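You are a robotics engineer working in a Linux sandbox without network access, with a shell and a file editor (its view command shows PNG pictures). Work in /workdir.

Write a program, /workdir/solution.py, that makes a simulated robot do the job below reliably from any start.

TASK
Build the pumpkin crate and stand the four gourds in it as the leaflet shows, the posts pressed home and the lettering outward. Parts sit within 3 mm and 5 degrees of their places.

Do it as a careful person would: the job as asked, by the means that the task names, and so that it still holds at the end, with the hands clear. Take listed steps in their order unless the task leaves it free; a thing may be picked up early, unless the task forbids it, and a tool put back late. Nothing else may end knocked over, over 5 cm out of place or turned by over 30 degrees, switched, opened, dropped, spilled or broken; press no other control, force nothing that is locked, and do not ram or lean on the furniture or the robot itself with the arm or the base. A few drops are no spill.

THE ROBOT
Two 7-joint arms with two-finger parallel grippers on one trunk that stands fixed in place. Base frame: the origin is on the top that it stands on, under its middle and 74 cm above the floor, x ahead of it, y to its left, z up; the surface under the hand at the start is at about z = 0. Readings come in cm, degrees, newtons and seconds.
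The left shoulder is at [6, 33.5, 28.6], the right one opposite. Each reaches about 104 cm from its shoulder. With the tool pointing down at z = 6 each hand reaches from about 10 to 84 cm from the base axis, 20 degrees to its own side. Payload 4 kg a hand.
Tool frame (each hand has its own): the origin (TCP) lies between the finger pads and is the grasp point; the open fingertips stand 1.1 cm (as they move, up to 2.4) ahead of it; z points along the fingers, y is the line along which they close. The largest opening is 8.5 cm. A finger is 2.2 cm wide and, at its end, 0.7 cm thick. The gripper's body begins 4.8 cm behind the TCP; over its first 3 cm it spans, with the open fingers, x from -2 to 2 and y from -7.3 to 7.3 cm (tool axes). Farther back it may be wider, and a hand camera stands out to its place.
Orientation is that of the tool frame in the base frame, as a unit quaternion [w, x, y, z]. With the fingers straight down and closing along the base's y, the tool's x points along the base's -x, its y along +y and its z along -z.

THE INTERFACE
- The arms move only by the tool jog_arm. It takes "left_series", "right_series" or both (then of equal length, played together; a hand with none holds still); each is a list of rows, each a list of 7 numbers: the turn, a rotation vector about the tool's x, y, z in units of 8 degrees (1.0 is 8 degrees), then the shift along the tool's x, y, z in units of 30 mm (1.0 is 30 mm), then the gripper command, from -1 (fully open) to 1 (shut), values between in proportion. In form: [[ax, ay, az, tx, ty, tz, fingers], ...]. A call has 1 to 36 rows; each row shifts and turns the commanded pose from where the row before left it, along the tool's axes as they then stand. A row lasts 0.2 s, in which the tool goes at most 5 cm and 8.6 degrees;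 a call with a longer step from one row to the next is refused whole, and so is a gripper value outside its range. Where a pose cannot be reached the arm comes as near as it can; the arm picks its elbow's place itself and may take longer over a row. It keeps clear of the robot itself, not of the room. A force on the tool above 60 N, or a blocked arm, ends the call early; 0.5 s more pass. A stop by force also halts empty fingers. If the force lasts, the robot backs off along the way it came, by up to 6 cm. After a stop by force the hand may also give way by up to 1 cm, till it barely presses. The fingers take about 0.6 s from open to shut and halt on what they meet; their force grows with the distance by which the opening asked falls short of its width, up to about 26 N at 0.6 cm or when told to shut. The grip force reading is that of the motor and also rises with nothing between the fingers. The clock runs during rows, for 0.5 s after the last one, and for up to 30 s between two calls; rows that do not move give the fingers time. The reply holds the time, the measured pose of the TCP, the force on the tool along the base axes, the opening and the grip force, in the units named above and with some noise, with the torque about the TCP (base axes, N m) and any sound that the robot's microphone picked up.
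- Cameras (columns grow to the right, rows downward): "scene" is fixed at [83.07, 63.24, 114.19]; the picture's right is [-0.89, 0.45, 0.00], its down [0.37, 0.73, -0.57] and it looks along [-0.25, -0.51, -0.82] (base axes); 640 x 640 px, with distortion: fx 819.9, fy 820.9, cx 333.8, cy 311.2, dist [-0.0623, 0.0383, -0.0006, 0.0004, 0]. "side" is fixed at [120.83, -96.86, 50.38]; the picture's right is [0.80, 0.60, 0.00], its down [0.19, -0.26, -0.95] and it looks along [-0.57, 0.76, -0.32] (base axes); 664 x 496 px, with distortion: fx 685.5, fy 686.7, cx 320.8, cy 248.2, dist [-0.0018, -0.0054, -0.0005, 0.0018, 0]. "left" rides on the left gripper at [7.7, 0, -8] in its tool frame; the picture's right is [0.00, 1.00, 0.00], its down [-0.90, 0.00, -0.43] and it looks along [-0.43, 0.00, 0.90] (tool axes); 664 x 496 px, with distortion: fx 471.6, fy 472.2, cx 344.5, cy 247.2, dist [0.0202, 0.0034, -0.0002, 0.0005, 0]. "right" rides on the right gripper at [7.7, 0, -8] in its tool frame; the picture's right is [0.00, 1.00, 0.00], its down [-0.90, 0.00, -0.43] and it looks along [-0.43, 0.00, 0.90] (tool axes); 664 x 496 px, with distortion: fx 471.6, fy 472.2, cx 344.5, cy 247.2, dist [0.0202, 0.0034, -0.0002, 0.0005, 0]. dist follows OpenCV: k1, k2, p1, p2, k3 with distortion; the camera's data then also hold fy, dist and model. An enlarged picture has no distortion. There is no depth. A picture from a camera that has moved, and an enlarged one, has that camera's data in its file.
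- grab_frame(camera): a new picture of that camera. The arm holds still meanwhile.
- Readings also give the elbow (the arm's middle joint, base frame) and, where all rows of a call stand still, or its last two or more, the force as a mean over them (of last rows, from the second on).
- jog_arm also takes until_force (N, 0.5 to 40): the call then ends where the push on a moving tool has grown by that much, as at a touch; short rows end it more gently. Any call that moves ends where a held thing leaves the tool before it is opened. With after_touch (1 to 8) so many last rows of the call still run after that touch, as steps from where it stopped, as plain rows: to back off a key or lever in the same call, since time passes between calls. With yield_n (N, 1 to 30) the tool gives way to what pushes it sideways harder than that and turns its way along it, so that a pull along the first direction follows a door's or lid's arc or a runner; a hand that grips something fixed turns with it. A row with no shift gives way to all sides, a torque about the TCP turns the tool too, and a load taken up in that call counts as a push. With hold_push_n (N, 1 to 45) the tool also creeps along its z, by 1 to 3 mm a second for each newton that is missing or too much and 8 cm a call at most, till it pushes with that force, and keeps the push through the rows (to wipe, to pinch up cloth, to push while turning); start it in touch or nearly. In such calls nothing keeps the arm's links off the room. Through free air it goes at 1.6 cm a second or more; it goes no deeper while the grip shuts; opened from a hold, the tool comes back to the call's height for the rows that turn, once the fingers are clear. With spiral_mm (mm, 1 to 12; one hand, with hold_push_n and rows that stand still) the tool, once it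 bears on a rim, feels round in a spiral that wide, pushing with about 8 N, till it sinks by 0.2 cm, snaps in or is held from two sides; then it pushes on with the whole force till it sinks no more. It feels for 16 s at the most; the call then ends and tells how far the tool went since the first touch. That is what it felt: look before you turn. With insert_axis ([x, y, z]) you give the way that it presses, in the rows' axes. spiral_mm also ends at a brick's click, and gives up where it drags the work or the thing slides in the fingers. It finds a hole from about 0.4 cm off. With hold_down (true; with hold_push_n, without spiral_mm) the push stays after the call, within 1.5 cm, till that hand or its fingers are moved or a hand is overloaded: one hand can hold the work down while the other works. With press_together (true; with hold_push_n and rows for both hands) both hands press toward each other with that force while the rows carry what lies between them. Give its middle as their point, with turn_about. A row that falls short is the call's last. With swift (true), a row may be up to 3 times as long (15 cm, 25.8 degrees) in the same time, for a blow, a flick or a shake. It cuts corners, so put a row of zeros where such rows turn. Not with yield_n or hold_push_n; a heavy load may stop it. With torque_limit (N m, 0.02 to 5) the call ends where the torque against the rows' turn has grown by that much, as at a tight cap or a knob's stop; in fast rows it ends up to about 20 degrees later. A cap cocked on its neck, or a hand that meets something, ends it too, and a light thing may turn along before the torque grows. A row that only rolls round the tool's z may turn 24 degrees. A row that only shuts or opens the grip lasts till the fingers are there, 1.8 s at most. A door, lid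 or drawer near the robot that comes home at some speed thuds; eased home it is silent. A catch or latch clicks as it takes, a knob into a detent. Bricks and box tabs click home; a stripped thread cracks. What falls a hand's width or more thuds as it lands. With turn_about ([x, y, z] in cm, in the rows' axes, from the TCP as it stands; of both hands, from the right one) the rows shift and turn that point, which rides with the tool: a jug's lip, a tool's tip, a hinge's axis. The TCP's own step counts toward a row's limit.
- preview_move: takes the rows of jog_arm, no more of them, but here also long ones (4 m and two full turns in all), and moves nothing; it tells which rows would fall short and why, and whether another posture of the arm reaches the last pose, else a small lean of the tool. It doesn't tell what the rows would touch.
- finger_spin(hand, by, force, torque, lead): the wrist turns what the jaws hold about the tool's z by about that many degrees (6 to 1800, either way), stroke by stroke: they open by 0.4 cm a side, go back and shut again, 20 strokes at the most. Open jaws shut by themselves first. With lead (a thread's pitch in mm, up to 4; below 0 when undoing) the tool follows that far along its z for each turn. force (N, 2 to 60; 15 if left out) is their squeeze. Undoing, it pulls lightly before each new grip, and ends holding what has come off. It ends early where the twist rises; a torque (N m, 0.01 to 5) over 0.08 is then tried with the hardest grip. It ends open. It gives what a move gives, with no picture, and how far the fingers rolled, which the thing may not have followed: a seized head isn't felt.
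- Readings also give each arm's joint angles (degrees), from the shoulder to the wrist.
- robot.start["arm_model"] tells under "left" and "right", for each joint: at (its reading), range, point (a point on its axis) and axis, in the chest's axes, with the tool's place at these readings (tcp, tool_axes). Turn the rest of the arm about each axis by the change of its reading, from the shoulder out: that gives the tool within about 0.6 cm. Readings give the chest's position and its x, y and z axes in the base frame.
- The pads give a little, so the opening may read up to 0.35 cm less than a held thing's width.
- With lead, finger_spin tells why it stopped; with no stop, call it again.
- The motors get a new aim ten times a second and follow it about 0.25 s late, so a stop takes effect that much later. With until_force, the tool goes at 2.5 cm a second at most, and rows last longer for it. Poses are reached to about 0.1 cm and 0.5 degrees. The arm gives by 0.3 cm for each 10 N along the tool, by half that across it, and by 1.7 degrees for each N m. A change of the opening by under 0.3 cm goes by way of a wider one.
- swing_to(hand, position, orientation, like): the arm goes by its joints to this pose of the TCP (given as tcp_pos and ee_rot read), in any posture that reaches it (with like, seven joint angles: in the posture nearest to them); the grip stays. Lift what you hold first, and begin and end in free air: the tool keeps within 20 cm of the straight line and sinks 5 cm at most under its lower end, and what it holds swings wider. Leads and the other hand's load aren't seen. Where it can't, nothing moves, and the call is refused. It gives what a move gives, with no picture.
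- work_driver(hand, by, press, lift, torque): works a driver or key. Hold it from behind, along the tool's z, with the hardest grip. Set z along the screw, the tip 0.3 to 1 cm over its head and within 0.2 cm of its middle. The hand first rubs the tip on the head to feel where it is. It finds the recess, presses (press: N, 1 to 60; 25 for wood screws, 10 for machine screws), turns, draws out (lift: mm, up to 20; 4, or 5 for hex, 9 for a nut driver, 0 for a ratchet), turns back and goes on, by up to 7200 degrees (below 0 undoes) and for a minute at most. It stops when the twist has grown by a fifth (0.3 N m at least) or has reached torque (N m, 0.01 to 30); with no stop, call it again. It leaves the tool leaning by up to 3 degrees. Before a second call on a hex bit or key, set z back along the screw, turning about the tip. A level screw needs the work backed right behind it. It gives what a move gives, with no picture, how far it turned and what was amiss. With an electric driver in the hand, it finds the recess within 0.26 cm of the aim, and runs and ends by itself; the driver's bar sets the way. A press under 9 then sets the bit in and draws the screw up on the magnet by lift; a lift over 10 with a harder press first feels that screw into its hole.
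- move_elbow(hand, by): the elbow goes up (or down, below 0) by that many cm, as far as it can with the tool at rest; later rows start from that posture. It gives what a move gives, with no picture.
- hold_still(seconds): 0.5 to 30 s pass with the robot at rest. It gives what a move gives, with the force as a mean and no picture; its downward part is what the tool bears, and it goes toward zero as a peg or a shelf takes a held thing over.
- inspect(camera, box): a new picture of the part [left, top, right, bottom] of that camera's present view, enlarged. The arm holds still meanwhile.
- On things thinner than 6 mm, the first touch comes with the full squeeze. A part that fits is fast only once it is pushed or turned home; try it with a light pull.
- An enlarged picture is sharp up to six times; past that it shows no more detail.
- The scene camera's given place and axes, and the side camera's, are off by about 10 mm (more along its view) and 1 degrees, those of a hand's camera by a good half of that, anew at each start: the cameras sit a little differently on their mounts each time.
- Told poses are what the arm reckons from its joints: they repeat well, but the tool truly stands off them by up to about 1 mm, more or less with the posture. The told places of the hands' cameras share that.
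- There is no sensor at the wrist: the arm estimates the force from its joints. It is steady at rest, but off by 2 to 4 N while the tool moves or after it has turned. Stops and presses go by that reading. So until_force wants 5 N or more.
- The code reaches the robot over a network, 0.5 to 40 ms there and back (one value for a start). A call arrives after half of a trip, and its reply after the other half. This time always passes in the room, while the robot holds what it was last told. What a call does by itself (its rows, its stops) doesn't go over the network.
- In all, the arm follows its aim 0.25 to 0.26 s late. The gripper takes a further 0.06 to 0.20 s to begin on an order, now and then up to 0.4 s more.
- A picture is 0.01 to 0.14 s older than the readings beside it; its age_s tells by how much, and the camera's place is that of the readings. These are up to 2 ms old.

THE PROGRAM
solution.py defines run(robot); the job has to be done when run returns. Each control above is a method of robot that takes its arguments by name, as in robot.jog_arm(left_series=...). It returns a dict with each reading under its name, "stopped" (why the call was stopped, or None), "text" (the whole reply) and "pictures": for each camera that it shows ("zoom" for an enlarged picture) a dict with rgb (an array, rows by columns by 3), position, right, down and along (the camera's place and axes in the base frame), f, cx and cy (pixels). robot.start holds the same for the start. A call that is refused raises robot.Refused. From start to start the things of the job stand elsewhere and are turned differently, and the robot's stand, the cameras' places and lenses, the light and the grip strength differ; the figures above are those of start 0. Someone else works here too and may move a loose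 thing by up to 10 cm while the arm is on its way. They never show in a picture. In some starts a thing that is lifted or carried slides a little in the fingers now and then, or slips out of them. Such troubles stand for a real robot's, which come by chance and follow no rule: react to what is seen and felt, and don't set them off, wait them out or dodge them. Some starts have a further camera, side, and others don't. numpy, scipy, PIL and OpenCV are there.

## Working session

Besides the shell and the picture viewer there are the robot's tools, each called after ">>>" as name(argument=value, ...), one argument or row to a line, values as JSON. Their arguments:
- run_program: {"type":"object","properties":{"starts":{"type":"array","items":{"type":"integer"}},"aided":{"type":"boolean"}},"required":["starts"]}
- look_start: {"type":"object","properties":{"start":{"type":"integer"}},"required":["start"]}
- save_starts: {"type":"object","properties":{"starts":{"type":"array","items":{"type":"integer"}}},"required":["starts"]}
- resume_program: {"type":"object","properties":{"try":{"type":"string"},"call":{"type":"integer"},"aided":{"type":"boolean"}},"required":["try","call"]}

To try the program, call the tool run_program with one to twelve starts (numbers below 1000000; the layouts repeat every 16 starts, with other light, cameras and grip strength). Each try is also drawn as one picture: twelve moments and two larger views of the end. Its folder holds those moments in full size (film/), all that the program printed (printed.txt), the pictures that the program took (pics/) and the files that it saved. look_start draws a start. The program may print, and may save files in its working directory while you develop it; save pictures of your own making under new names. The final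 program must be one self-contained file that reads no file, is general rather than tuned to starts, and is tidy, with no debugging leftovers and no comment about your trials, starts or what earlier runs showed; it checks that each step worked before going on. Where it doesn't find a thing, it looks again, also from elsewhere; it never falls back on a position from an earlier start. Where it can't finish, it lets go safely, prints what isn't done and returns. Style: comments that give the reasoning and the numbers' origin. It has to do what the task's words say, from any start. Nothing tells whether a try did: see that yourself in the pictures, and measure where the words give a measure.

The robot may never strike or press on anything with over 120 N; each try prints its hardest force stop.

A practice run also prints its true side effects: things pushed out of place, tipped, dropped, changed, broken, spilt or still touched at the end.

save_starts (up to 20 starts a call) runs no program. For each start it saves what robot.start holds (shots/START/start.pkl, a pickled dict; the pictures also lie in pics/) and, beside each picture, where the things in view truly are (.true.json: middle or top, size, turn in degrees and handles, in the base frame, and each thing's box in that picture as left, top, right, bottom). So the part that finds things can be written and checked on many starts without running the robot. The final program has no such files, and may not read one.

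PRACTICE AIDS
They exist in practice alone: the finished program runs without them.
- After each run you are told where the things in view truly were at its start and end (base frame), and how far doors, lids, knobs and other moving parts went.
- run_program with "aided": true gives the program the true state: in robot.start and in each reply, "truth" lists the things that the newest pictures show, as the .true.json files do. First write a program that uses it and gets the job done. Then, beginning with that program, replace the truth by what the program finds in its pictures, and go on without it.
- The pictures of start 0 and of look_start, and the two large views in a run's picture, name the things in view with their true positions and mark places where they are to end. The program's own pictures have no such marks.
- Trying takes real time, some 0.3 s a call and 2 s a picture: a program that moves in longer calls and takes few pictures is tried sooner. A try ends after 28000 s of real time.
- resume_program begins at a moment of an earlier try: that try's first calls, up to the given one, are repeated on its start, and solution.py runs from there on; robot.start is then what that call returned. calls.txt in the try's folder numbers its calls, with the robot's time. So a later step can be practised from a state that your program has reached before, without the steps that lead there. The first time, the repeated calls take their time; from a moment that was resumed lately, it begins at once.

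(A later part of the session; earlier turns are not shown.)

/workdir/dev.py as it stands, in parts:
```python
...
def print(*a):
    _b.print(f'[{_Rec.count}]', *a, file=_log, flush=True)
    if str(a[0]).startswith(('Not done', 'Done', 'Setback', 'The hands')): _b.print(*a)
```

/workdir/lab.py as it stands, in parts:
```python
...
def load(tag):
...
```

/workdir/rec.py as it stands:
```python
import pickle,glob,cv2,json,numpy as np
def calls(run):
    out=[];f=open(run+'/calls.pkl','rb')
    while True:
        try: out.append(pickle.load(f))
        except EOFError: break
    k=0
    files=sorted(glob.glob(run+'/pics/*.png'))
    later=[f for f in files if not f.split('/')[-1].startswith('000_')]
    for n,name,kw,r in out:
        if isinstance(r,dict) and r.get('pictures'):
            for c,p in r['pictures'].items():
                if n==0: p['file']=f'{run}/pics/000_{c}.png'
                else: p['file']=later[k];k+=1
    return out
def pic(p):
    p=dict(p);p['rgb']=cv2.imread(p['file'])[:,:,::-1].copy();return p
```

```bash
cd /workdir && cat show.py lab.py && ls runs/014_start0/pics | sed -n 1,200p | tr '\n' ' ' && cat src/2_search.py
```

```text
# show.py COLS SCALE run:n,n,n ...   (n = my call number; nearest earlier picture)
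import sys,rec,sheet,cv2,numpy as np,glob
ims=[]
for a in sys.argv[3:]:
    run,ns=a.split(':');run=glob.glob('runs/'+run.replace('_','_start') )[0];C=rec.calls(run)
    P={n:list(r['pictures'].values())[0]['file'] for n,name,kw,r in C if n and isinstance(r,dict) and r.get('pictures')}
    for n in ns.split(','):
        k=max(m for m in P if m<=int(n));im=cv2.imread(P[k]);im=(255*(im/255.)**.7).astype(np.uint8)
        cv2.putText(im,f'{a.split(":")[0]}:{k}',(3,20),0,.7,(0,255,255),2);ims.append(im)
sheet.sheet(ims,'v/t.png',int(sys.argv[1]),float(sys.argv[2]))
# offline access to a dev run: views with calibration from the log
import rec,re,glob,pickle,sheet,dbg,builtins
exec(''.join(open(f).read() for f in sorted(glob.glob('/workdir/src/[0-9]_*.py'))))
np.set_printoptions(precision=2,suppress=True,linewidth=170)
def tool(r,s):
    w,x,y,z=r[s+'_ee_rot'];T=pose(r[s+'_tcp_pos']);T[:3,:3]=Rotation.from_quat([x,y,z,w]).as_matrix();return T
def load(tag):
    run='/workdir/runs/'+tag.replace('_','_start');C=rec.calls(run)
    cal=[twist(np.array(m.split(),float)) for m in re.findall(r'cal \[([-\d. ]+)\] \[',open(run+'/log.txt').read())]
    fix=dict(zip(('left','right'),cal));V={}
    for n,name,kw,r in C:
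        if not isinstance(r,dict): continue
        if 'left_tcp_pos' in r: last=r
        if name=='grab_frame' and kw['camera'] in fix:
            V[n]=(kw['camera'],r,last)
    def get(n):
        s,r,last=V[n];v=View(rec.pic(r['pictures'][s]));v.tool=v.told@inv(MOUNT);v.tool[:3,3]=last[s+'_tcp_pos']
        v.told=v.tool@MOUNT;v.camera=v.told@fix[s];v.in_front=[(finger_shape(last[s+'_grip_width']),v.tool)];v.truth=r.get('truth');v.last=last;return v
    get.ns=sorted(V);get.C=C
    return get
000_left.json 000_left.png 000_right.json 000_right.png 000_scene.json 000_scene.png 000_side.json 000_side.png 006_left.json 006_left.png 009_left.json 009_left.png 011_left.json 011_left.png 014_left.json 014_left.png 016_left.json 016_left.png 019_left.json 019_left.png 022_left.json 022_left.png 025_left.json 025_left.png 029_right.json 029_right.png 031_right.json 031_right.png 034_right.json 034_right.png 036_right.json 036_right.png 038_right.json 038_right.png 041_right.json 041_right.png 044_right.json 044_right.png 046_right.json 046_right.png 051_left.json 051_left.png 055_left.json 055_left.png 058_left.json 058_left.png 064_left.json 064_left.png 067_left.json 067_left.png 073_left.json 073_left.png 077_left.json 077_left.png 080_left.json 080_left.png 083_left.json 083_left.png 089_left.json 089_left.png 092_left.json 092_left.png 100_left.json 100_left.png 103_left.json 103_left.png 107_left.json 107_left.png 109_left.json 109_left.png 115_left.json 115_left.png 117_left.json 117_left.png 123_left.json 123_left.png 127_left.json 127_left.png 130_left.json 130_left.png 132_left.json 132_left.png 138_left.json 138_left.png 140_left.json 140_left.png 146_left.json 146_left.png 151_right.json 151_right.png 153_right.json 153_right.png 158_right.json 158_right.png 166_right.json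 166_right.png 168_right.json 168_right.png 169_left.json 169_left.png 171_right.json 171_right.png 172_left.json 172_left.png 176_right.json 176_right.png 177_left.json 177_left.png 184_left.json 184_left.png 188_right.json 188_right.png 190_right.json 190_right.png 194_right.json 194_right.png 201_right.json 201_right.png 203_right.json 203_right.png 204_left.json 204_left.png 206_right.json 206_right.png 207_left.json 207_left.png 214_right.json 214_right.png 215_left.json 215_left.png 222_left.json 222_left.png 225_right.json 225_right.png 227_right.json 227_right.png 232_right.json 232_right.png 238_right.json 238_right.png 240_right.json 240_right.png 241_left.json 241_left.png 243_right.json 243_right.png 244_left.json 244_left.png 252_right.json 252_right.png 253_left.json 253_left.png 260_left.json 260_left.png 263_right.json 263_right.png 265_right.json 265_right.png 270_right.json 270_right.png 287_right.json 287_right.png 290_right.json 290_right.png 293_right.json 293_right.png 296_right.json 296_right.png 298_right.json 298_right.png 300_right.json 300_right.png 303_right.json 303_right.png 305_right.json 305_right.png 307_right.json 307_right.png 309_right.json 309_right.png 311_right.json 311_right.png 314_right.json 314_right.png 317_right.json 317_right.png 319_right.json 319_right.png 321_right.json 321_right.png 323_right.json 323_right.png 326_right.json 326_right.png 328_right.json 328_right.png 330_right.json 330_right.png 332_right.json 332_right.png 

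# ---------------------------------------------------------------- searching for a fallen part


class EdgeMap:
    """The straight edges in a view: as a list of end points, and as maps of how
    near each pixel is to an edge of each direction."""

    DIRECTIONS = 16

    def __init__(self, view):
        self.view = view
        # In red, the teal paint stands out from the wood as well as shade does.
        red = cv2.GaussianBlur(view.rgb[..., 0], (0, 0), 0.6)
        red = np.clip(255 * (red / np.percentile(red, 99)) ** 0.7, 0, 255).astype(np.uint8)
        ends = cv2.createLineSegmentDetector(quant=1.2).detect(red)[0].reshape(-1, 2, 2).astype(float)
        way = ends[:, 1:] - ends[:, :1]
        along = ends[:, :1] + np.linspace(0.1, 0.9, 9)[:, None] * way
        across = 1.5 * unit(way)[..., ::-1] * [1, -1]
        a, b = view.sample(along + across).mean(1), view.sample(along - across).mean(1)
        contrast = np.abs(a - b).max(1) / ((a + b).mean(1) / 2 + 15)
        length = np.linalg.norm(way[:, 0], axis=1)
        keep = (length > 7) & (contrast > 0.05)  # grain stays under 5 %
        self.ends, self.length, self.strong = ends[keep], length[keep], contrast[keep] > 0.12
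        columns, rows = np.meshgrid(*(np.arange(0, n, 4) for n in view.size))
        beyond_fingers = view.eye + 20 * view.rays(np.c_[columns.ravel(), rows.ravel()])
        self.open = ~view.hidden(beyond_fingers, ()).reshape(rows.shape)
        self.draw(np.ones(len(self.ends), bool))

    def direction(self, way):
        return np.arctan2(way[..., 1], way[..., 0]) / np.pi * self.DIRECTIONS

    def draw(self, chosen):
        """Make the maps from these edges; they fade out 2.5 px from an edge."""
        self.maps = np.zeros((self.DIRECTIONS, *self.view.size[::-1]), np.float32)
        direction = self.direction(self.ends[:, 1] - self.ends[:, 0])
        for k in range(self.DIRECTIONS):
            near = chosen & (np.abs(wrap(direction - k, self.DIRECTIONS)) <= 1)
            for edges, worth in ((near, 0.7), (near & self.strong, 1.0)):
                blank = np.ones(self.maps.shape[1:], np.uint8)
                cv2.polylines(blank, list(np.rint(self.ends[edges]).astype(np.int32)), False, 0)
                distance = np.minimum(cv2.distanceTransform(blank, cv2.DIST_L2, 3), 99)
                self.maps[k] = np.maximum(self.maps[k], worth / (1 + (distance / 2.5) ** 2) ** 1.5)

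    def support(self, points, tangents):
        """How well the picture bears out edge points in the room: above 0 for, below 0
        against, 0 for those that are out of sight or seen end on."""
        at = self.view.project(points)
        way = self.view.project(points + tangents) - at
        x, y = np.moveaxis(np.rint(np.clip(at, 0, self.view.size - 1)).astype(int), -1, 0)
        weight = self.view.inside(at) * self.open[y // 4, x // 4] * np.minimum(np.linalg.norm(way, axis=-1) / 10, 1)
        return weight * (self.maps[np.rint(self.direction(way)).astype(int) % self.DIRECTIONS, y, x] - 0.3)


def along_lines(lines, count=10):
    return lines[:, :1] + np.linspace(0, 1, count)[:, None] * (lines[:, 1:] - lines[:, :1])


def lift_edges(own, maps):
    """Each long edge of one picture as a line in the room: it is crossed with the edges
    of the other pictures, and the crossing that all of them bear out best is kept.
    Returns the edges' numbers, the lines' end points and their support."""
    numbers, lines = [], []
    long = np.flatnonzero(own.length > 18)
    rays = own.view.rays(own.ends[long]).reshape(-1, 2, 3)
    for other in maps:
        if other is own:
            continue
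        theirs = other.view.rays(other.ends[other.length > 18]).reshape(-1, 2, 3)
        planes = unit(np.cross(theirs[:, 0], theirs[:, 1]))
        cut = np.einsum("aex,bx->abe", rays, planes)
        a, b = np.nonzero((np.abs(cut) > 0.08).all(-1))  # flatter cuts tell no depth
        depth = (planes[b] @ (other.view.eye - own.view.eye))[:, None] / cut[a, b]
        ends = own.view.eye + rays[a] * depth[..., None]
        middle = unit(ends.mean(1) - other.view.eye)
        overlap = (middle[:, None] * theirs[b]).sum(-1).min(1) > (theirs[b, 0] * theirs[b, 1]).sum(-1)
        keep = overlap & ((ends[..., 2] > -0.4) & (ends[..., 2] < 16)).all(1)
        numbers.append(long[a[keep]])
        lines.append(ends[keep])
    numbers, lines = np.concatenate(numbers), np.concatenate(lines)
    tangents = unit(lines[:, 1:] - lines[:, :1])
    support = sum(m.support(along_lines(lines), tangents).mean(1) for m in maps)
    order = np.argsort(-support)
    best = order[np.unique(numbers[order], return_index=True)[1]]
    return numbers[best], lines[best], support[best]


def poses_on_line(line, edges):
    """The poses that lay one of a shape's edges, given by their ends, along the line."""
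    def frame(a, b):
        T = pose((a + b) / 2)
        T[:3, :3] = Rotation.align_vectors([b - a], [(1, 0, 0)])[0].as_matrix()
        return T

    rolls = np.array([pose(roll=angle) for angle in range(0, 360, 6)])
    poses = []
    for ends, (a, b) in itertools.product((line, line[::-1]), np.array(edges, float)):
        play = max(np.linalg.norm(b - a) - np.linalg.norm(line[1] - line[0]), 0) / 2 + 0.3
        start, back = frame(*ends), inv(frame(a, b))
        poses += [start @ pose((x, 0, 0)) @ rolls @ back for x in np.linspace(-play, play, int(play / 0.18) + 2)]
    return np.concatenate(poses)


def search_edges(views, shape, long_edges, relief):
    """The likeliest poses of a straight-edged part that may lie anywhere and any way up.
    Edges that lie on the relief belong to known things and are left out."""
    maps = [EdgeMap(view) for view in views]
    lifted = [lift_edges(own, maps) for own in maps]
    for own, (numbers, lines, support) in zip(maps, lifted):
        known = (relief.over(along_lines(lines)) < 0.3).mean(1) > 0.7
        own.draw(~np.isin(np.arange(len(own.ends)), numbers[known]))
        support[known] = 0
    lines, support = (np.concatenate([found[k] for found in lifted]) for k in (1, 2))
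    worth = np.maximum(support - 0.8, 0) * np.minimum(np.linalg.norm(lines[:, 1] - lines[:, 0], axis=1), 10)
    edges = shape.edges[np.linspace(0, len(shape.edges) - 1, 80).astype(int)]
    found = []
    while len(found) < 12 and (worth > 0).any():
        line = lines[worth.argmax()]
        worth[np.linalg.norm(np.cross(lines - line[0], unit(line[1] - line[0])), axis=-1).max(1) < 0.4] = 0
        poses = poses_on_line(line, long_edges)
        points, tangents, face1, face2 = (edges[:, k:k + 3] @ poses[:, :3, :3].transpose(0, 2, 1) for k in (0, 3, 6, 9))
        points += poses[:, None, :3, 3]
        shows = (relief.over(points) > -0.3) * np.where((face1 + face2)[..., 2] > -0.5, 1, 0.3)
        score = -10.0 * (points[..., 2] < -0.3).sum(1)
        for m in maps:
            facing = np.maximum(*(((m.view.eye - points) * face).sum(-1) for face in (face1, face2))) > 0
            score += (m.support(points, tangents) * facing * shows).sum(1)
        found.append((score.max(), poses[score.argmax()]))
    return [T for score, T in sorted(found, key=lambda pair: -pair[0])[:5] if score > 0]


def search_gourd(views, colour, middle, others, relief):
    """Poses to try for a gourd that may stand or lie anywhere near middle: its waist is
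    where all views show its colour and no known thing is."""
    cell = 0.6
    across = np.arange(-24, 24, cell)
    grid = np.stack(np.meshgrid(middle[0] + across, middle[1] + across, np.arange(-4, 16, cell)), -1)
    points = grid.reshape(len(grid), -1, 3)
    seen, painted = [], []
    for view in views:
        at = view.project(points)
        seen.append(view.inside(at).ravel())
        painted.append(seen[-1] & (view.sample(at, view.tint(colour)) > 0.65).ravel())
    points = points.reshape(-1, 3)
    solid = np.sum(painted, 0) >= 2
    left, votes = np.flatnonzero(solid), 0
    for view, inside, paint in zip(views, seen, painted):
        clear = inside[left] & ~view.hidden(points[left], others)
        solid[left[clear & ~paint[left]]] = False
        votes += clear
    solid[left[votes < 2]] = False
    cover = ndimage.gaussian_filter(solid.reshape(grid.shape[:3]).astype(np.float32), 1.5 / cell)
    cover[relief.over(grid) < 1.5] = 0
    if cover.max() < 0.25:
        return []
    waist = grid[np.unravel_index(cover.argmax(), cover.shape)]
    turns = [(0, 0)] + [(yaw, 45) for yaw in range(0, 360, 60)] + [(yaw, 90) for yaw in range(0, 180, 30)]
    return [pose(waist, yaw, pitch) @ pose(-GourdShape.WAIST * UP) for yaw, pitch in turns]


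def fit_fallen(views, shape, T, others, nudges=()):
    """Fit all six directions. Edges that run side by side are easily mistaken for each
    other, so the fit is begun again after each of the nudges."""
    def settle(T):
        for _ in range(2):
            found = refine(views, shape.upper(T), T, [1, 1, 1, 10, 10, 10], others)
            T = found.T
        return found

    found = settle(T)
    for nudge in nudges:
        found = best_of([found, settle(found.T @ nudge)])
    return found
```

```bash
cd /workdir && sed -n 1,340p src/1_vision.py
```

```text
"""Builds the pumpkin crate and stands the four gourds in it.

The leaflet's order is: posts, end panels, plain slats, lettered slats, gourds.
Everything is measured with the hand cameras, by fitting the known edges of the
parts to the pictures. The left hand sets the posts and gourds. The right hand
threads the walls into their grooves while the left one's camera looks on. A part
that slips, or isn't where it was, is searched for, stood up and fetched again.
"""

import copy
import functools
import itertools

import cv2
import numpy as np
from scipy import fft, ndimage
from scipy.optimize import least_squares
from scipy.spatial.transform import Rotation

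# ---------------------------------------------------------------- frames
# A pose is a 4 x 4 matrix; lengths are in cm and angles in degrees.


def pose(at=(0, 0, 0), yaw=0.0, pitch=0.0, roll=0.0):
    T = np.eye(4)
    T[:3, :3] = Rotation.from_euler("ZYX", [yaw, pitch, roll], degrees=True).as_matrix()
    T[:3, 3] = at
    return T


def twist(d):
    """The pose of a shift d[:3] and a rotation vector d[3:]."""
    T = np.eye(4)
    T[:3, :3] = Rotation.from_rotvec(d[3:], degrees=True).as_matrix()
    T[:3, 3] = d[:3]
    return T


def untwist(T):
    return np.r_[T[:3, 3], Rotation.from_matrix(T[:3, :3]).as_rotvec(degrees=True)]


def inv(T):
    return np.linalg.inv(T)


def apply(T, points):
    return np.asarray(points, float) @ T[:3, :3].T + T[:3, 3]


def shifted(T, by):
    """T moved along the base's axes."""
    return pose(by) @ T


def about(point, turn):
    """The same turn, about this point."""
    return pose(point) @ turn @ inv(pose(point))


def heading(T):
    return np.degrees(np.arctan2(T[1, 0], T[0, 0]))


def slant(direction):
    """The angle between a unit vector and straight up."""
    return np.degrees(np.arccos(np.clip(direction[2], -1, 1)))


def wrap(angle, period=360.0):
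    return (angle + period / 2) % period - period / 2


def unit(v):
    return v / np.maximum(np.linalg.norm(v, axis=-1, keepdims=True), 1e-9)


def gap(A, B):
    """Distance and angle between two poses."""
    d = untwist(inv(A) @ B)
    return np.linalg.norm(d[:3]), np.linalg.norm(d[3:])


# ---------------------------------------------------------------- models


class Shape:
    """Points along a thing's edges, to be matched with edges in a picture, and
    boxes that stand for its bulk, to tell what it hides."""

    def __init__(self, bevel=0.0):
        self.bevel = bevel
        self.faint_creases = True  # an edge between two faces in view may hardly show
        self.boxes = []
        self.edges = np.zeros((0, 13))  # point, tangent, two face normals, kind

    def line(self, a, b, face1, face2, kind=0, step=0.3):
        """Kind 0 is a solid's edge. Kind 1 is a rim on a face (face1 is that
        face) whose side toward face2 is the darker one."""
        a, b = np.array(a, float), np.array(b, float)
        length = np.linalg.norm(b - a)
        margin = min(0.12 / length, 0.3)  # corners are blurred and rounded
        count = max(2, round(length / step))
        rows = [np.r_[a + t * (b - a), (b - a) / length, face1, face2, kind]
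                for t in np.linspace(margin, 1 - margin, count)]
        self.edges = np.vstack([self.edges, rows])

    def prism(self, outline, low, high, step, upright_step):
        """An upright solid; its outline runs anticlockwise."""
        corners = np.c_[np.array(outline, float), np.zeros(len(outline))]
        along = unit(np.roll(corners, -1, 0) - corners)
        out = np.cross(along, UP)
        for i, (a, b) in enumerate(zip(corners, np.roll(corners, -1, 0))):
            self.line(a + high * UP, b + high * UP, UP, out[i], step=step)
            self.line(a + low * UP, b + low * UP, -UP, out[i], step=step)
            if np.cross(along[i - 1], along[i])[2] > 0:
                self.line(a + low * UP, a + high * UP, out[i - 1], out[i], step=upright_step)

    def rim(self, outline, step=0.3, dark_inside=True):
        corners = np.c_[np.array(outline, float), np.zeros(len(outline))]
        for a, b in zip(corners, np.roll(corners, -1, 0)):
            inward = np.cross(UP, unit(b - a))
            self.line(a, b, UP, inward if dark_inside else -inward, 1, step)

    def ring(self, middle, radius, count=36):
        angles = np.linspace(0, 2 * np.pi, count, endpoint=False)
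        out = np.c_[np.cos(angles), np.sin(angles), 0 * angles]
        rows = np.c_[np.r_[middle, 0] + radius * out, np.cross(UP, out),
                     np.tile(UP, (count, 1)), -out, np.ones(count)]
        self.edges = np.vstack([self.edges, rows])

    def box(self, low, high):
        self.boxes.append((np.array(low, float), np.array(high, float)))
        return self

    def add(self, other, T):
        """Take in another shape that stands square to this one."""
        e = other.edges.copy()
        self.bevel = max(self.bevel, other.bevel)
        e[:, :3] = apply(T, e[:, :3])
        for k in (3, 6, 9):
            e[:, k:k + 3] = e[:, k:k + 3] @ T[:3, :3].T
        self.edges = np.vstack([self.edges, e])
        for box in other.boxes:
            corners = apply(T, box)
            self.box(corners.min(0), corners.max(0))
        return self

    def edges_from(self, eye):
        return self.edges

    def upper(self, T):
        """The shape without the edges that are underneath when it lies at T: those merge
        with its shadow. The creases between lit tops and shaded sides show well."""
        shape = copy.copy(self)
        shape.edges = self.edges[(self.edges[:, 6:9] + self.edges[:, 9:12]) @ T[2, :3] > -0.5]
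        shape.faint_creases = False
        return shape

    def tops(self):
        """The corners of each level face that it shows from above."""
        return [[(x, y, high[2]) for x, y in rectangle(*(high - low)[:2], (high + low) / 2)]
                for low, high in self.boxes]

    def hides(self, T, eye, points):
        """Which points lie behind this shape, standing at T, as seen from eye."""
        back = inv(T)
        start = apply(back, eye)
        ray = apply(back, points) - start
        ray[np.abs(ray) < 1e-9] = 1e-9
        hidden = np.zeros(len(points), bool)
        for low, high in self.boxes:
            a, b = (low - start) / ray, (high - start) / ray
            enter, leave = np.minimum(a, b).max(1), np.maximum(a, b).min(1)
            hidden |= (enter < leave) & (enter < 1) & (leave > 0)
        return hidden


class GourdShape(Shape):
    """A gourd's body as a smooth barrel, origin in the middle of its foot. Its
    outline slides over the surface, so it is worked out for each viewpoint."""

    RADIUS, WAIST, HALF, POWER = 2.31, 3.3, 3.7, 2.44

    def edges_from(self, eye):
        t = np.linspace(-1, 1, 81)
        radius = self.RADIUS * (1 - np.abs(t) ** self.POWER) ** (1 / self.POWER)
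        height = np.maximum(self.WAIST + self.HALF * t, 0)
        sight = self.WAIST * UP - eye
        ray = unit(sight)
        first = unit(np.cross(ray, np.eye(3)[np.abs(ray).argmin()]))
        angles = np.linspace(0, 2 * np.pi, 60, endpoint=False)[:, None]
        around = np.cos(angles) * first + np.sin(angles) * np.cross(ray, first)
        out = unit(around - ray * self.RADIUS / np.linalg.norm(sight))
        k = (np.linalg.norm(out[:, :2], axis=1)[:, None] * radius + out[:, 2:] * height).argmax(1)
        point = np.c_[unit(out[:, :2]) * radius[k, None], height[k]]
        return np.c_[point, np.cross(ray, around), unit(eye - point), -out, np.ones(len(point))]

    def tops(self):
        """Steps that enclose the ribs and the crooked stem."""
        return [[apply(pose(yaw=angle), (radius, 0, z)) for angle in range(0, 360, 30)]
                for radius, z in ((2.5, 5.2), (2.1, 6.3), (1.5, 7.0), (0.7, 8.3))]

    def hides(self, T, eye, points):
        scale = 0.96 * np.array([self.RADIUS, self.RADIUS, self.WAIST])
        start = (apply(inv(T), eye) - self.WAIST * UP) / scale
        ray = (apply(inv(T), points) - self.WAIST * UP) / scale - start
        t = np.clip(-(ray @ start) / (ray ** 2).sum(1), 0, 1)
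        return np.linalg.norm(start + t[:, None] * ray, axis=1) < 1


UP = np.array([0.0, 0.0, 1.0])
QUARTERS = [(1, 1), (-1, 1), (-1, -1), (1, -1)]


def rectangle(length, width, middle=(0, 0)):
    return [(middle[0] + a * length / 2, middle[1] + b * width / 2) for a, b in QUARTERS]


# The kit's measures, read off enlarged pictures of its parts.
FLOOR_TOP = 1.8
SOCKETS = [(9.8 * a, 5.8 * b) for a, b in QUARTERS]
SOCKET_WIDTH = 1.26
SEATS = [(4.3 * a, 2.7 * b) for a, b in QUARTERS]
SEAT_RADIUS = 2.03
SEAT_DEPTH = 0.4
POST_WIDTH, POST_HEIGHT = 2.2, 6.8
TENON_WIDTH, TENON_LENGTH = 1.2, 1.2
GROOVE_WIDTH, CORE_WIDTH = 0.7, 1.1
THICKNESS, CHAMFER = 0.6, 0.18
# The paints against the wood around them: log(red / green), log(blue / green).
PAINTS = {"orange": (0.42, -0.52), "green": (-0.31, 0.08), "teal": (-0.6, 0.2)}


def floor_shape(open_sockets):
    """Origin in the middle of the top face, x along the length."""
    shape = Shape()
    for middle in open_sockets:
        shape.rim(rectangle(SOCKET_WIDTH, SOCKET_WIDTH, middle), step=0.15)
    for middle in SEATS:
        shape.ring(middle, SEAT_RADIUS)
    return shape.box((-11.3, -7.3, -FLOOR_TOP), (11.3, 7.3, -0.1))


def post_shape():
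    """Origin in the middle of the shoulder that comes to rest on the floor."""
    h, g, c = POST_WIDTH / 2, GROOVE_WIDTH / 2, CORE_WIDTH / 2
    side = [(h, -h), (h, -g), (c, -g), (c, g), (h, g)]
    outline = [apply(pose(yaw=90 * k), (x, y, 0))[:2] for k in range(4) for x, y in side]
    shape = Shape(bevel=0.07)
    shape.prism(outline, 0, POST_HEIGHT, 0.15, 0.25)
    shape.box((-c, -c, 0), (c, c, POST_HEIGHT))
    for a, b in QUARTERS:
        legs = np.array([(a * g, b * g, 0), (a * h, b * h, POST_HEIGHT)])
        shape.box(legs.min(0), legs.max(0))
    return shape


def plate_shape(length, height):
    """A slat or end panel: origin in the middle of the lower edge, x along it."""
    x, c = length / 2, CHAMFER
    flat = Shape(bevel=0.05)
    flat.prism([(c - x, 0), (x - c, 0), (x, c), (x, height - c), (x - c, height), (c - x, height),
                (-x, height - c), (-x, c)], -THICKNESS / 2, THICKNESS / 2, 0.3, 0.07)
    flat.box((-x, c, -THICKNESS / 2), (x, height - c, THICKNESS / 2))
    flat.box((c - x, 0, -THICKNESS / 2), (x - c, height, THICKNESS / 2))
    return Shape().add(flat, pose(roll=90))


def peg_shape(width, low, high):
    """A post's tenon or a gourd's stem, in the frame of its part."""
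    shape = Shape(bevel=0.1)
    shape.prism(rectangle(width, width), low, high, 0.12, 0.12)
    return shape.box((-width / 2, -width / 2, low), (width / 2, width / 2, high))


def handle_shape():
    """The straight rims of the hand hole near an end panel's top, on both faces."""
    shape = Shape(bevel=0.05)
    for side, (z, inward) in itertools.product((1, -1), ((3.6, UP), (5.0, -UP))):
        y = side * THICKNESS / 2
        shape.line((-1.7, y, z), (1.7, y, z), (0, side, 0), inward, step=0.15)
    return shape.box((-2.4, -THICKNESS / 2, 0), (2.4, THICKNESS / 2, 3.6)).box((-2.4, -THICKNESS / 2, 5), (2.4, THICKNESS / 2, 6))


def board_shape(width, thickness):
    """A kit board, 30 cm along x and paler than the table; origin on its top."""
    shape = Shape()
    shape.rim(rectangle(30, width), step=0.6, dark_inside=False)
    return shape.box((-15, -width / 2, -thickness), (15, width / 2, -0.1))


def leaflet_shape():
    """Steps that enclose the leaflet, which leans back between the crate and the robot."""
    shape = Shape()
    for z in range(3, 28, 3):
        shape.box((5, -24, 0), (31.5 - 0.55 * z, 24, z))
    return shape


def finger_reach(opening):
    """How far the fingertips stand ahead of the TCP: 2.4 shut, 1.1 wide open."""
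    return 2.4 - 1.3 * (opening / 8.5) ** 2.5


def finger_shape(opening):
    """Pads, fingers, knuckles and links in the tool's frame, as the other hand's camera shows them."""
    tip, y = finger_reach(opening), opening / 2
    shape = Shape()
    for s in (1, -1):
        for x, thick, back, front in ((1.15, 0.8, 4.0, -0.05), (1.05, 1.5, 4.2, 0.5),
                                      (1.5, 3.3, 5.6, 3.8), (2.0, 7.2 - y, 9.5, 5.2)):
            ys = sorted((s * y, s * (y + thick)))
            shape.box((-x, ys[0], tip - back), (x, ys[1], tip - front))
    return shape


def hand_points(opening):
    """Points all through the hand and wrist, in the tool's frame, close enough
    together that no part fits between them."""
    shape = finger_shape(opening)
    shape.box((-2, -4.5, -8), (2, 4.5, -4.8)).box((-4, -4.5, -15), (4, 4.5, -8))  # palm, motor
    shape.box((4, -2.5, -12.5), (10.5, 2.5, -6.8))                                # camera
    shape.box((-4.5, -4.5, -35), (4.5, 4.5, -15)).box((4.5, -4.5, -20), (9, 4.5, -15))  # wrist
    grids = [np.meshgrid(*(np.linspace(a, b, int((b - a) / spacing) + 2) for a, b in zip(low, high)))
             for low, high in shape.boxes for spacing in [np.clip((high - low).min() / 5, 0.4, 1.0)]]
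    return np.vstack([np.stack(grid, -1).reshape(-1, 3) for grid in grids])


class Relief:
    """How high the known things stand over each spot of the table, with their
    sides widened by a margin."""

    CELL, CORNER, SIZE = 0.1, np.array([0, -80]), np.array([900, 1600])

    def __init__(self, things, margin):
        heights = np.zeros(self.SIZE[::-1], np.float32)
        tops = [apply(T, top) for shape, T in things for top in shape.tops()]
        for top in sorted(tops, key=lambda top: top[:, 2].max()):
            cv2.fillConvexPoly(heights, self.cells(top).astype(np.int32), top[:, 2].max())
```

```bash
cd /workdir && sed -n 340,665p src/1_vision.py
```

```text
            cv2.fillConvexPoly(heights, self.cells(top).astype(np.int32), top[:, 2].max())
        width = 2 * round(margin / self.CELL) + 1
        self.heights = cv2.dilate(heights, cv2.getStructuringElement(cv2.MORPH_ELLIPSE, (width, width)))

    def cells(self, points):
        return np.clip(np.rint((points[..., :2] - self.CORNER) / self.CELL), 0, self.SIZE - 1).astype(int)

    def over(self, points):
        """How far each point lies above it."""
        cells = self.cells(points)
        return points[..., 2] - self.heights[cells[..., 1], cells[..., 0]]


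# ---------------------------------------------------------------- pictures


class View:
    """A picture with its camera. `fix` takes the camera's told pose to its true one."""

    def __init__(self, picture, fix=np.eye(4)):
        self.rgb = picture["rgb"].astype(np.float32)
        self.told = np.eye(4)
        axes = np.column_stack([picture[k] for k in ("right", "down", "along")])
        self.told[:3, :3] = Rotation.from_matrix(axes).as_matrix()
        self.told[:3, 3] = picture["position"]
        self.focal = np.array([picture["f"], picture.get("fy", picture["f"])])
        self.centre = np.array([picture["cx"], picture["cy"]])
        self.dist = np.array(picture.get("dist", np.zeros(5)), float)
        self.size = np.array(self.rgb.shape[1::-1])
        self.camera = self.told @ fix
        self.tool = None      # the tool's pose, for a hand's camera
        self.in_front = []    # (shape, pose) of what hides the scene: the fingers

    @property
    def eye(self):
        return self.camera[:3, 3]

    def pixels(self, local):
        """Pixels of points given in the camera's frame."""
        xy = np.clip(local[..., :2] / np.maximum(local[..., 2:], 0.1), -3, 3)
        x, y = xy[..., 0], xy[..., 1]
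        k1, k2, p1, p2, k3 = self.dist
        r2 = x * x + y * y
        radial = 1 + r2 * (k1 + r2 * (k2 + r2 * k3))
        bent = np.stack([x * radial + 2 * p1 * x * y + p2 * (r2 + 2 * x * x),
                         y * radial + p1 * (r2 + 2 * y * y) + 2 * p2 * x * y], -1)
        return bent * self.focal + self.centre

    def project(self, points):
        return self.pixels(apply(inv(self.camera), points))

    def rays(self, pixels):
        K = np.array([[self.focal[0], 0, self.centre[0]], [0, self.focal[1], self.centre[1]], [0, 0, 1]])
        xy = cv2.undistortPoints(np.array(pixels, float).reshape(-1, 1, 2), K, self.dist)[:, 0]
        return unit(np.c_[xy, np.ones(len(xy))]) @ self.camera[:3, :3].T

    def on_plane(self, pixels, height):
        rays = self.rays(pixels)
        return self.eye + rays * ((height - self.eye[2]) / rays[:, 2:])

    def inside(self, pixels, margin=3):
        return np.all((pixels >= margin) & (pixels <= self.size - 1 - margin), axis=-1)

    def sample(self, pixels, image=None):
        at = pixels.astype(np.float32).reshape(len(pixels), -1, 2)
        image = self.rgb if image is None else image
        got = cv2.remap(image, at, None, cv2.INTER_LINEAR, borderMode=cv2.BORDER_REPLICATE)
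        return got.reshape(pixels.shape[:-1] + image.shape[2:])

    def tint(self, colour):
        """For each pixel how far it has this colour: 0 for wood, 1 for the paint."""
        light = np.log(cv2.GaussianBlur(self.rgb, (0, 0), 1.0) + 6)
        chroma = light[..., [0, 2]] - light[..., [1]]
        # Wood fills most of every picture, so it is the reference against colour casts.
        bright = light.mean(2) > np.percentile(light.mean(2), 40)
        chroma -= np.median(chroma[bright], axis=0)
        paint = np.array(PAINTS[colour])
        along = chroma @ paint / (paint @ paint)
        aside = np.abs(chroma @ (paint[::-1] * [1, -1])) / (paint @ paint)
        return (along - np.maximum(aside - 0.3, 0)).astype(np.float32)

    def silhouette(self, colour, shrink):
        """A smaller view that shows this colour dark and all else light."""
        small = copy.copy(self)
        light = 220 - 170 * np.clip((self.tint(colour) - 0.25) / 0.5, 0, 1)
        light = cv2.resize(light, None, fx=1 / shrink, fy=1 / shrink, interpolation=cv2.INTER_AREA)
        small.rgb = np.dstack([cv2.GaussianBlur(light, (0, 0), 0.7)] * 3)
        small.size = np.array(light.shape[::-1])
        small.focal, small.centre = self.focal / shrink, (self.centre + 0.5) / shrink - 0.5
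        return small

    def hidden(self, points, things):
        hidden = np.zeros(len(points), bool)
        for shape, T in list(things) + self.in_front:
            hidden |= shape.hides(T, self.eye, points)
        return hidden


class Outline:
    """The edge points of a shape that a view should show, and how strong an edge
    the picture has at each distance across them."""

    STEP = 0.5  # pixels between the readings across an edge

    def __init__(self, view, shape, T, others, reach):
        e = shape.edges_from(apply(inv(T), view.eye))
        point, tangent, face1, face2, rim = e[:, :3], e[:, 3:6], e[:, 6:9], e[:, 9:12], e[:, 12] > 0
        ray = unit(point - apply(inv(T), view.eye))
        facing1, facing2 = -(ray * face1).sum(1), -(ray * face2).sum(1)
        across = unit(np.cross(tangent, ray))
        across *= np.sign((across * np.where(rim[:, None], -face2, face1 + face2)).sum(1))[:, None]
        # Where a face is seen nearly edge on, its two edges merge; keep the outer one.
        crease = ~rim & (np.minimum(facing1, facing2) > 0)
        keep = np.where(rim, facing1, np.maximum(facing1, facing2)) > 0.02
        keep &= ~crease | (np.minimum(facing1, facing2) > 0.2)
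        # A rounded edge shows its outline where the ray grazes the rounding.
        bulge = np.where(crease[:, None], unit(face1 + face2), across)
        inward = (face1 + face2) / np.maximum(1 + (face1 * face2).sum(1, keepdims=True), 1)
        rounded = point + ~rim[:, None] * shape.bevel * (bulge - inward)
        clear = apply(T, point + 0.03 * np.where(rim[:, None], face1, face1 + face2))
        keep &= ~view.hidden(clear, [(shape, T)])
        depth = np.linalg.norm(clear - view.eye, axis=1, keepdims=True)
        aside = 2.5 * depth / view.focal[0] * (across @ T[:3, :3].T)
        for side in (1, -1):
            keep &= ~view.hidden(clear + side * aside, others)
        at = view.project(apply(T, rounded))
        along = view.project(apply(T, rounded + 0.1 * tangent)) - at
        # An edge that points at the camera has no length in the picture.
        keep &= view.inside(at) & (np.linalg.norm(along, axis=1) > 0.02 * view.focal[0] / depth[:, 0])
        self.view, self.count = view, int(keep.sum())
        self.points, self.at, self.crease = rounded[keep], at[keep], crease[keep] & shape.faint_creases
        if not self.count:
            return
        along = unit(along[keep])
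        self.normal = along[:, ::-1] * [1, -1]
        outward = view.project(apply(T, self.points + 0.05 * across[keep])) - self.at
        self.normal *= np.sign((self.normal * outward).sum(1))[:, None]
        self.offsets = np.arange(-reach - 1, reach + 1.01, self.STEP)
        grid = (self.at[:, None, None] + self.offsets[:, None, None] * self.normal[:, None, None]
                + np.array([-1.2, 0, 1.2])[:, None] * along[:, None, None])
        profile = view.sample(grid).mean(2)
        change = profile[:, 4:] - profile[:, :-4]
        level = (profile[:, 4:] + profile[:, :-4]).mean(2) / 2 + 15
        self.offsets = self.offsets[2:-2]
        self.slope = np.where(rim[keep, None], np.maximum(change.mean(2), 0), np.sqrt((change ** 2).mean(2)))
        contrast = self.slope / level
        # Grain and noise change the brightness by up to about 5 % over 2 px.
        self.strength = contrast ** 2 / (contrast ** 2 + 0.1 ** 2)

    def misses(self, T, camera=None):
        """How far each point lies across its edge, in pixels, with the shape at T."""
        camera = self.view.camera if camera is None else camera
        return ((self.view.pixels(apply(inv(camera) @ T, self.points)) - self.at) * self.normal).sum(1)

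    def peaks(self):
        """For each point the offset of the likeliest edge, and its weight."""
        s = self.slope
        top = np.zeros(s.shape, bool)
        top[:, 1:-1] = (s[:, 1:-1] >= s[:, :-2]) & (s[:, 1:-1] > s[:, 2:])
        nearness = 1 / (1 + (self.offsets / self.offsets[-1]) ** 2)
        best = np.clip((top * s * nearness).argmax(1), 1, s.shape[1] - 2)
        rows = np.arange(self.count)
        a, b, c = s[rows, best - 1], s[rows, best], s[rows, best + 1]
        fraction = np.clip(0.5 * (a - c) / np.minimum(a - 2 * b + c, -1e-6), -1, 1)
        weight = top[rows, best] * self.strength[rows, best] * np.where(self.crease, 0.3, 1.0)
        return self.offsets[best] + self.STEP * fraction, weight


class Fit:
    """A pose found in pictures, the share of the expected edge points that were
    there, their number, and the pose's standard errors along its own axes."""

    def __init__(self, T, share=0.0, count=0, error=np.full(6, np.inf), outlines=()):
        self.T, self.share, self.count, self.error, self.outlines = T, share, count, error, outlines

    def good(self, share=0.5, count=30):
        return self.share >= share and self.count >= count


def best_of(fits):
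    return max(fits, key=lambda found: found.count * found.share)


def slopes(outlines, T, free):
    """Pixels across each edge point for a unit step in each free direction."""
    steps = 0.01 * np.eye(6)[free]
    return np.column_stack([np.concatenate([o.misses(T @ twist(d)) - o.misses(T) for o in outlines])
                            for d in steps]) / 0.01


def outlines_of(views, shape, T, others, reach):
    found = [Outline(view, shape, T, others, reach) for view in views]
    return [o for o in found if o.count]


def capture(views, shape, T, span, others=()):
    """The best of a grid of poses within +-span (at most three of the six
    directions) of T. Summing over all points first keeps grain, shadows and
    neighbouring edges from leading the fine fit astray."""
    span = np.array(span, float)
    free = np.flatnonzero(span)
    outlines = outlines_of(views, shape, T, others, 1)
    if not outlines:
        return T
    swing = np.abs(slopes(outlines, T, free)) * span[free]
    reach = int(np.clip(np.percentile(swing.sum(1), 95) + 2, 3, 60))
    outlines = outlines_of(views, shape, T, others, reach)
    rate = slopes(outlines, T, free).astype(np.float32)
    strength = np.vstack([o.strength * np.where(o.crease, 0.5, 1.0)[:, None] for o in outlines])
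    axes = [np.linspace(-s, s, 2 * int(np.clip(px / 1.2, 2, 14)) + 1)
            for s, px in zip(span[free], np.percentile(swing, 90, axis=0))]
    grid = np.stack(np.meshgrid(*axes), -1).reshape(-1, len(free)).astype(np.float32)
    column = np.rint((grid @ rate.T + reach) / Outline.STEP).astype(np.int32)
    score = strength[np.arange(len(rate)), np.clip(column, 0, strength.shape[1] - 1)].mean(1)
    step = np.zeros(6)
    step[free] = grid[np.argmax(score - 0.01 * ((grid / span[free]) ** 2).sum(1))]
    return T @ twist(step)


def refine(views, shape, T, sigma, others=(), prior=None):
    """Robust least squares on the edge points. sigma says how far the pose may
    stray from the prior in each of its six directions; 0 locks a direction."""
    sigma = np.array(sigma, float)
    free = np.flatnonzero(sigma)
    prior = T if prior is None else prior
    for reach, scale in ((4, 1.5), (3, 0.8), (2, 0.5), (2, 0.4)):
        outlines = outlines_of(views, shape, T, others, reach)
        if sum(o.count for o in outlines) < 8:
            return Fit(T)
        offset, weight = map(np.concatenate, zip(*[o.peaks() for o in outlines]))
        rate = slopes(outlines, T, free)
        strayed = untwist(inv(prior) @ T)[free]
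        step = np.zeros(len(free))
        for _ in range(6):
            miss = offset - rate @ step
            # Neighbouring points err alike, so each counts as one of 1 px error.
            w = weight / (1 + (miss / scale) ** 2)
            stiffness = rate.T @ (rate * w[:, None]) + np.diag(sigma[free] ** -2)
            step = np.linalg.solve(stiffness, rate.T @ (w * offset) - strayed / sigma[free] ** 2)
        full, error = np.zeros(6), np.zeros(6)
        full[free], error[free] = step, np.sqrt(np.diag(np.linalg.inv(stiffness)))
        T = T @ twist(full)
    sharp = ~np.concatenate([o.crease for o in outlines])
    there = (np.abs(miss) < 1.0) & (weight > 0.25) & sharp
    return Fit(T, there.sum() / max(sharp.sum(), 1), int(there.sum()), error, outlines)


def fit(views, shape, T, span, sigma, others=()):
    start = T
    for shrink in (1.0, 0.35):
        start = capture(views, shape, start, shrink * np.array(span), others)
    return refine(views, shape, start, sigma, others, prior=T)


def search_flat(view, shape, height, region, yaws):
    """Find a thing that lies flat by its rims alone, anywhere in region (x0, x1,
    y0, y1): lay the picture out as a map at the rims' height and correlate its
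    brightness slopes with those expected. Returns the best pose."""
    cell = 0.2
    rims = shape.edges[shape.edges[:, 12] > 0]
    half = int(np.linalg.norm(rims[:, :2], axis=1).max() / cell) + 2
    xs, ys = (np.arange(low - half * cell, high + half * cell, cell) for low, high in (region[:2], region[2:]))
    ground = np.stack([*np.meshgrid(xs, ys), np.full((len(ys), len(xs)), height)], -1)
    at = view.project(ground)
    seen = view.inside(at) & ~view.hidden(ground.reshape(-1, 3), ()).reshape(at.shape[:2])
    grey = np.log(cv2.GaussianBlur(view.rgb.mean(2), (0, 0), 0.9) + 15)
    slope = np.array(np.gradient(cv2.GaussianBlur(view.sample(at, grey), (0, 0), 0.8))[::-1])
    slope *= cv2.erode(seen.astype(np.uint8), np.ones((5, 5)))
    # Strong edges count no more than clear ones: 3 % a cell is more than grain.
    slope /= np.linalg.norm(slope, axis=0) + 0.03
    size = [fft.next_fast_len(n, True) for n in seen.shape]
    spectrum = fft.rfft2(slope.astype(np.float32), size)
    best = (-np.inf, None)
    for yaw in yaws:
        turn = pose(yaw=yaw)
        cells = np.rint(apply(turn, rims[:, :3])[:, :2] / cell).astype(int)
        pattern = np.zeros((*size, 2), np.float32)
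        np.add.at(pattern, (-cells[:, 1], -cells[:, 0]), -apply(turn, rims[:, 9:12])[:, :2])
        score = fft.irfft2((spectrum * fft.rfft2(pattern.transpose(2, 0, 1))).sum(0), size)
        score = score[half:len(ys) - half, half:len(xs) - half]
        j, i = np.unravel_index(score.argmax(), score.shape)
        if score[j, i] > best[0]:
            best = (score[j, i], pose((xs[half + i], ys[half + j], height), yaw))
    return best[1]


def gourd_spots(view, colour, height, allowed):
    """Where gourds of this colour stand on a surface of that height. The picture is
    laid out as a map at their waist; allowed(points) says where to look."""
    cell, level = 0.25, height + GourdShape.WAIST
    xs, ys = np.arange(25, 75, cell), np.arange(-50, 55, cell)
    ground = np.stack([*np.meshgrid(xs, ys), np.full((len(ys), len(xs)), level)], -1)
    at = view.project(ground)
    # Grey things, such as the fingers, come to half of the green paint's tint.
    painted = view.inside(at) & allowed(ground) & (view.sample(at, view.tint(colour)) > 0.7)
    cover = cv2.GaussianBlur(painted.astype(np.float32), (0, 0), 1.3 / cell)
    spots = []
    # A whole gourd covers 0.8 of that blur, half of one 0.55.
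    while cover.max() > 0.5 and len(spots) < 4:
        spot = ground[np.unravel_index(cover.argmax(), cover.shape)]
        cover[np.linalg.norm(ground - spot, axis=-1) < 4.2] = 0
        spots.append(spot - GourdShape.WAIST * UP)
    return spots


def calibrate(views, poses, shape):
    """The camera's true place on its mount, from views of one thing that lies
    flat and still; poses are its free fits in each view. Returns the fix, the
    thing's pose and the worst view's mean miss in pixels."""
    data = []
    for view, T in zip(views, poses):
        outline = Outline(view, shape, T, (), 2)
        data.append((outline, *outline.peaks()))
    first = pose((*poses[0][:2, 3], FLOOR_TOP), heading(poses[0]))

    def misses(x):
        T, fix = first @ pose((x[6], x[7], 0), x[8]), twist(x[:6])
        return [(o.misses(T, o.view.told @ fix) - offset) * np.sqrt(weight) for o, offset, weight in data]

    def all_misses(x):
        return np.concatenate(misses(x) + [0.5 * x[:6]])  # the mount is within 1 cm and 1 degree or so

    x = least_squares(all_misses, np.zeros(9), loss="soft_l1").x
    x = least_squares(all_misses, x, loss="cauchy", f_scale=0.5).x
    worst = max(np.abs(m).sum() / np.sqrt(d[2]).sum() for m, d in zip(misses(x), data))
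    return twist(x[:6]), first @ pose((x[6], x[7], 0), x[8]), worst
```

```bash
cd /workdir && python - <<'E'
from lab import *
g=load('014_0'); print([n for n in g.ns if 240<n<400])
E
python show.py 3 0.8 014_0:249,251,253,255,258,268
```

```text
[246, 249, 252, 254, 256, 258, 260, 262, 264, 266, 268, 270, 273, 275, 277, 279, 281, 283, 285, 287, 290, 292, 295, 297, 300, 302, 310, 313, 316, 318, 320, 322, 324, 327, 329, 331, 333, 335, 337, 339, 341, 344, 346, 348, 350, 353, 355, 357, 360, 362, 364, 366, 368, 370, 372, 374, 376, 384, 387, 390, 392, 394, 396]
```

```bash
cd /workdir && python show.py 3 0.8 014_0:249,252,254,256,258,268
```

```text
(no output)
```

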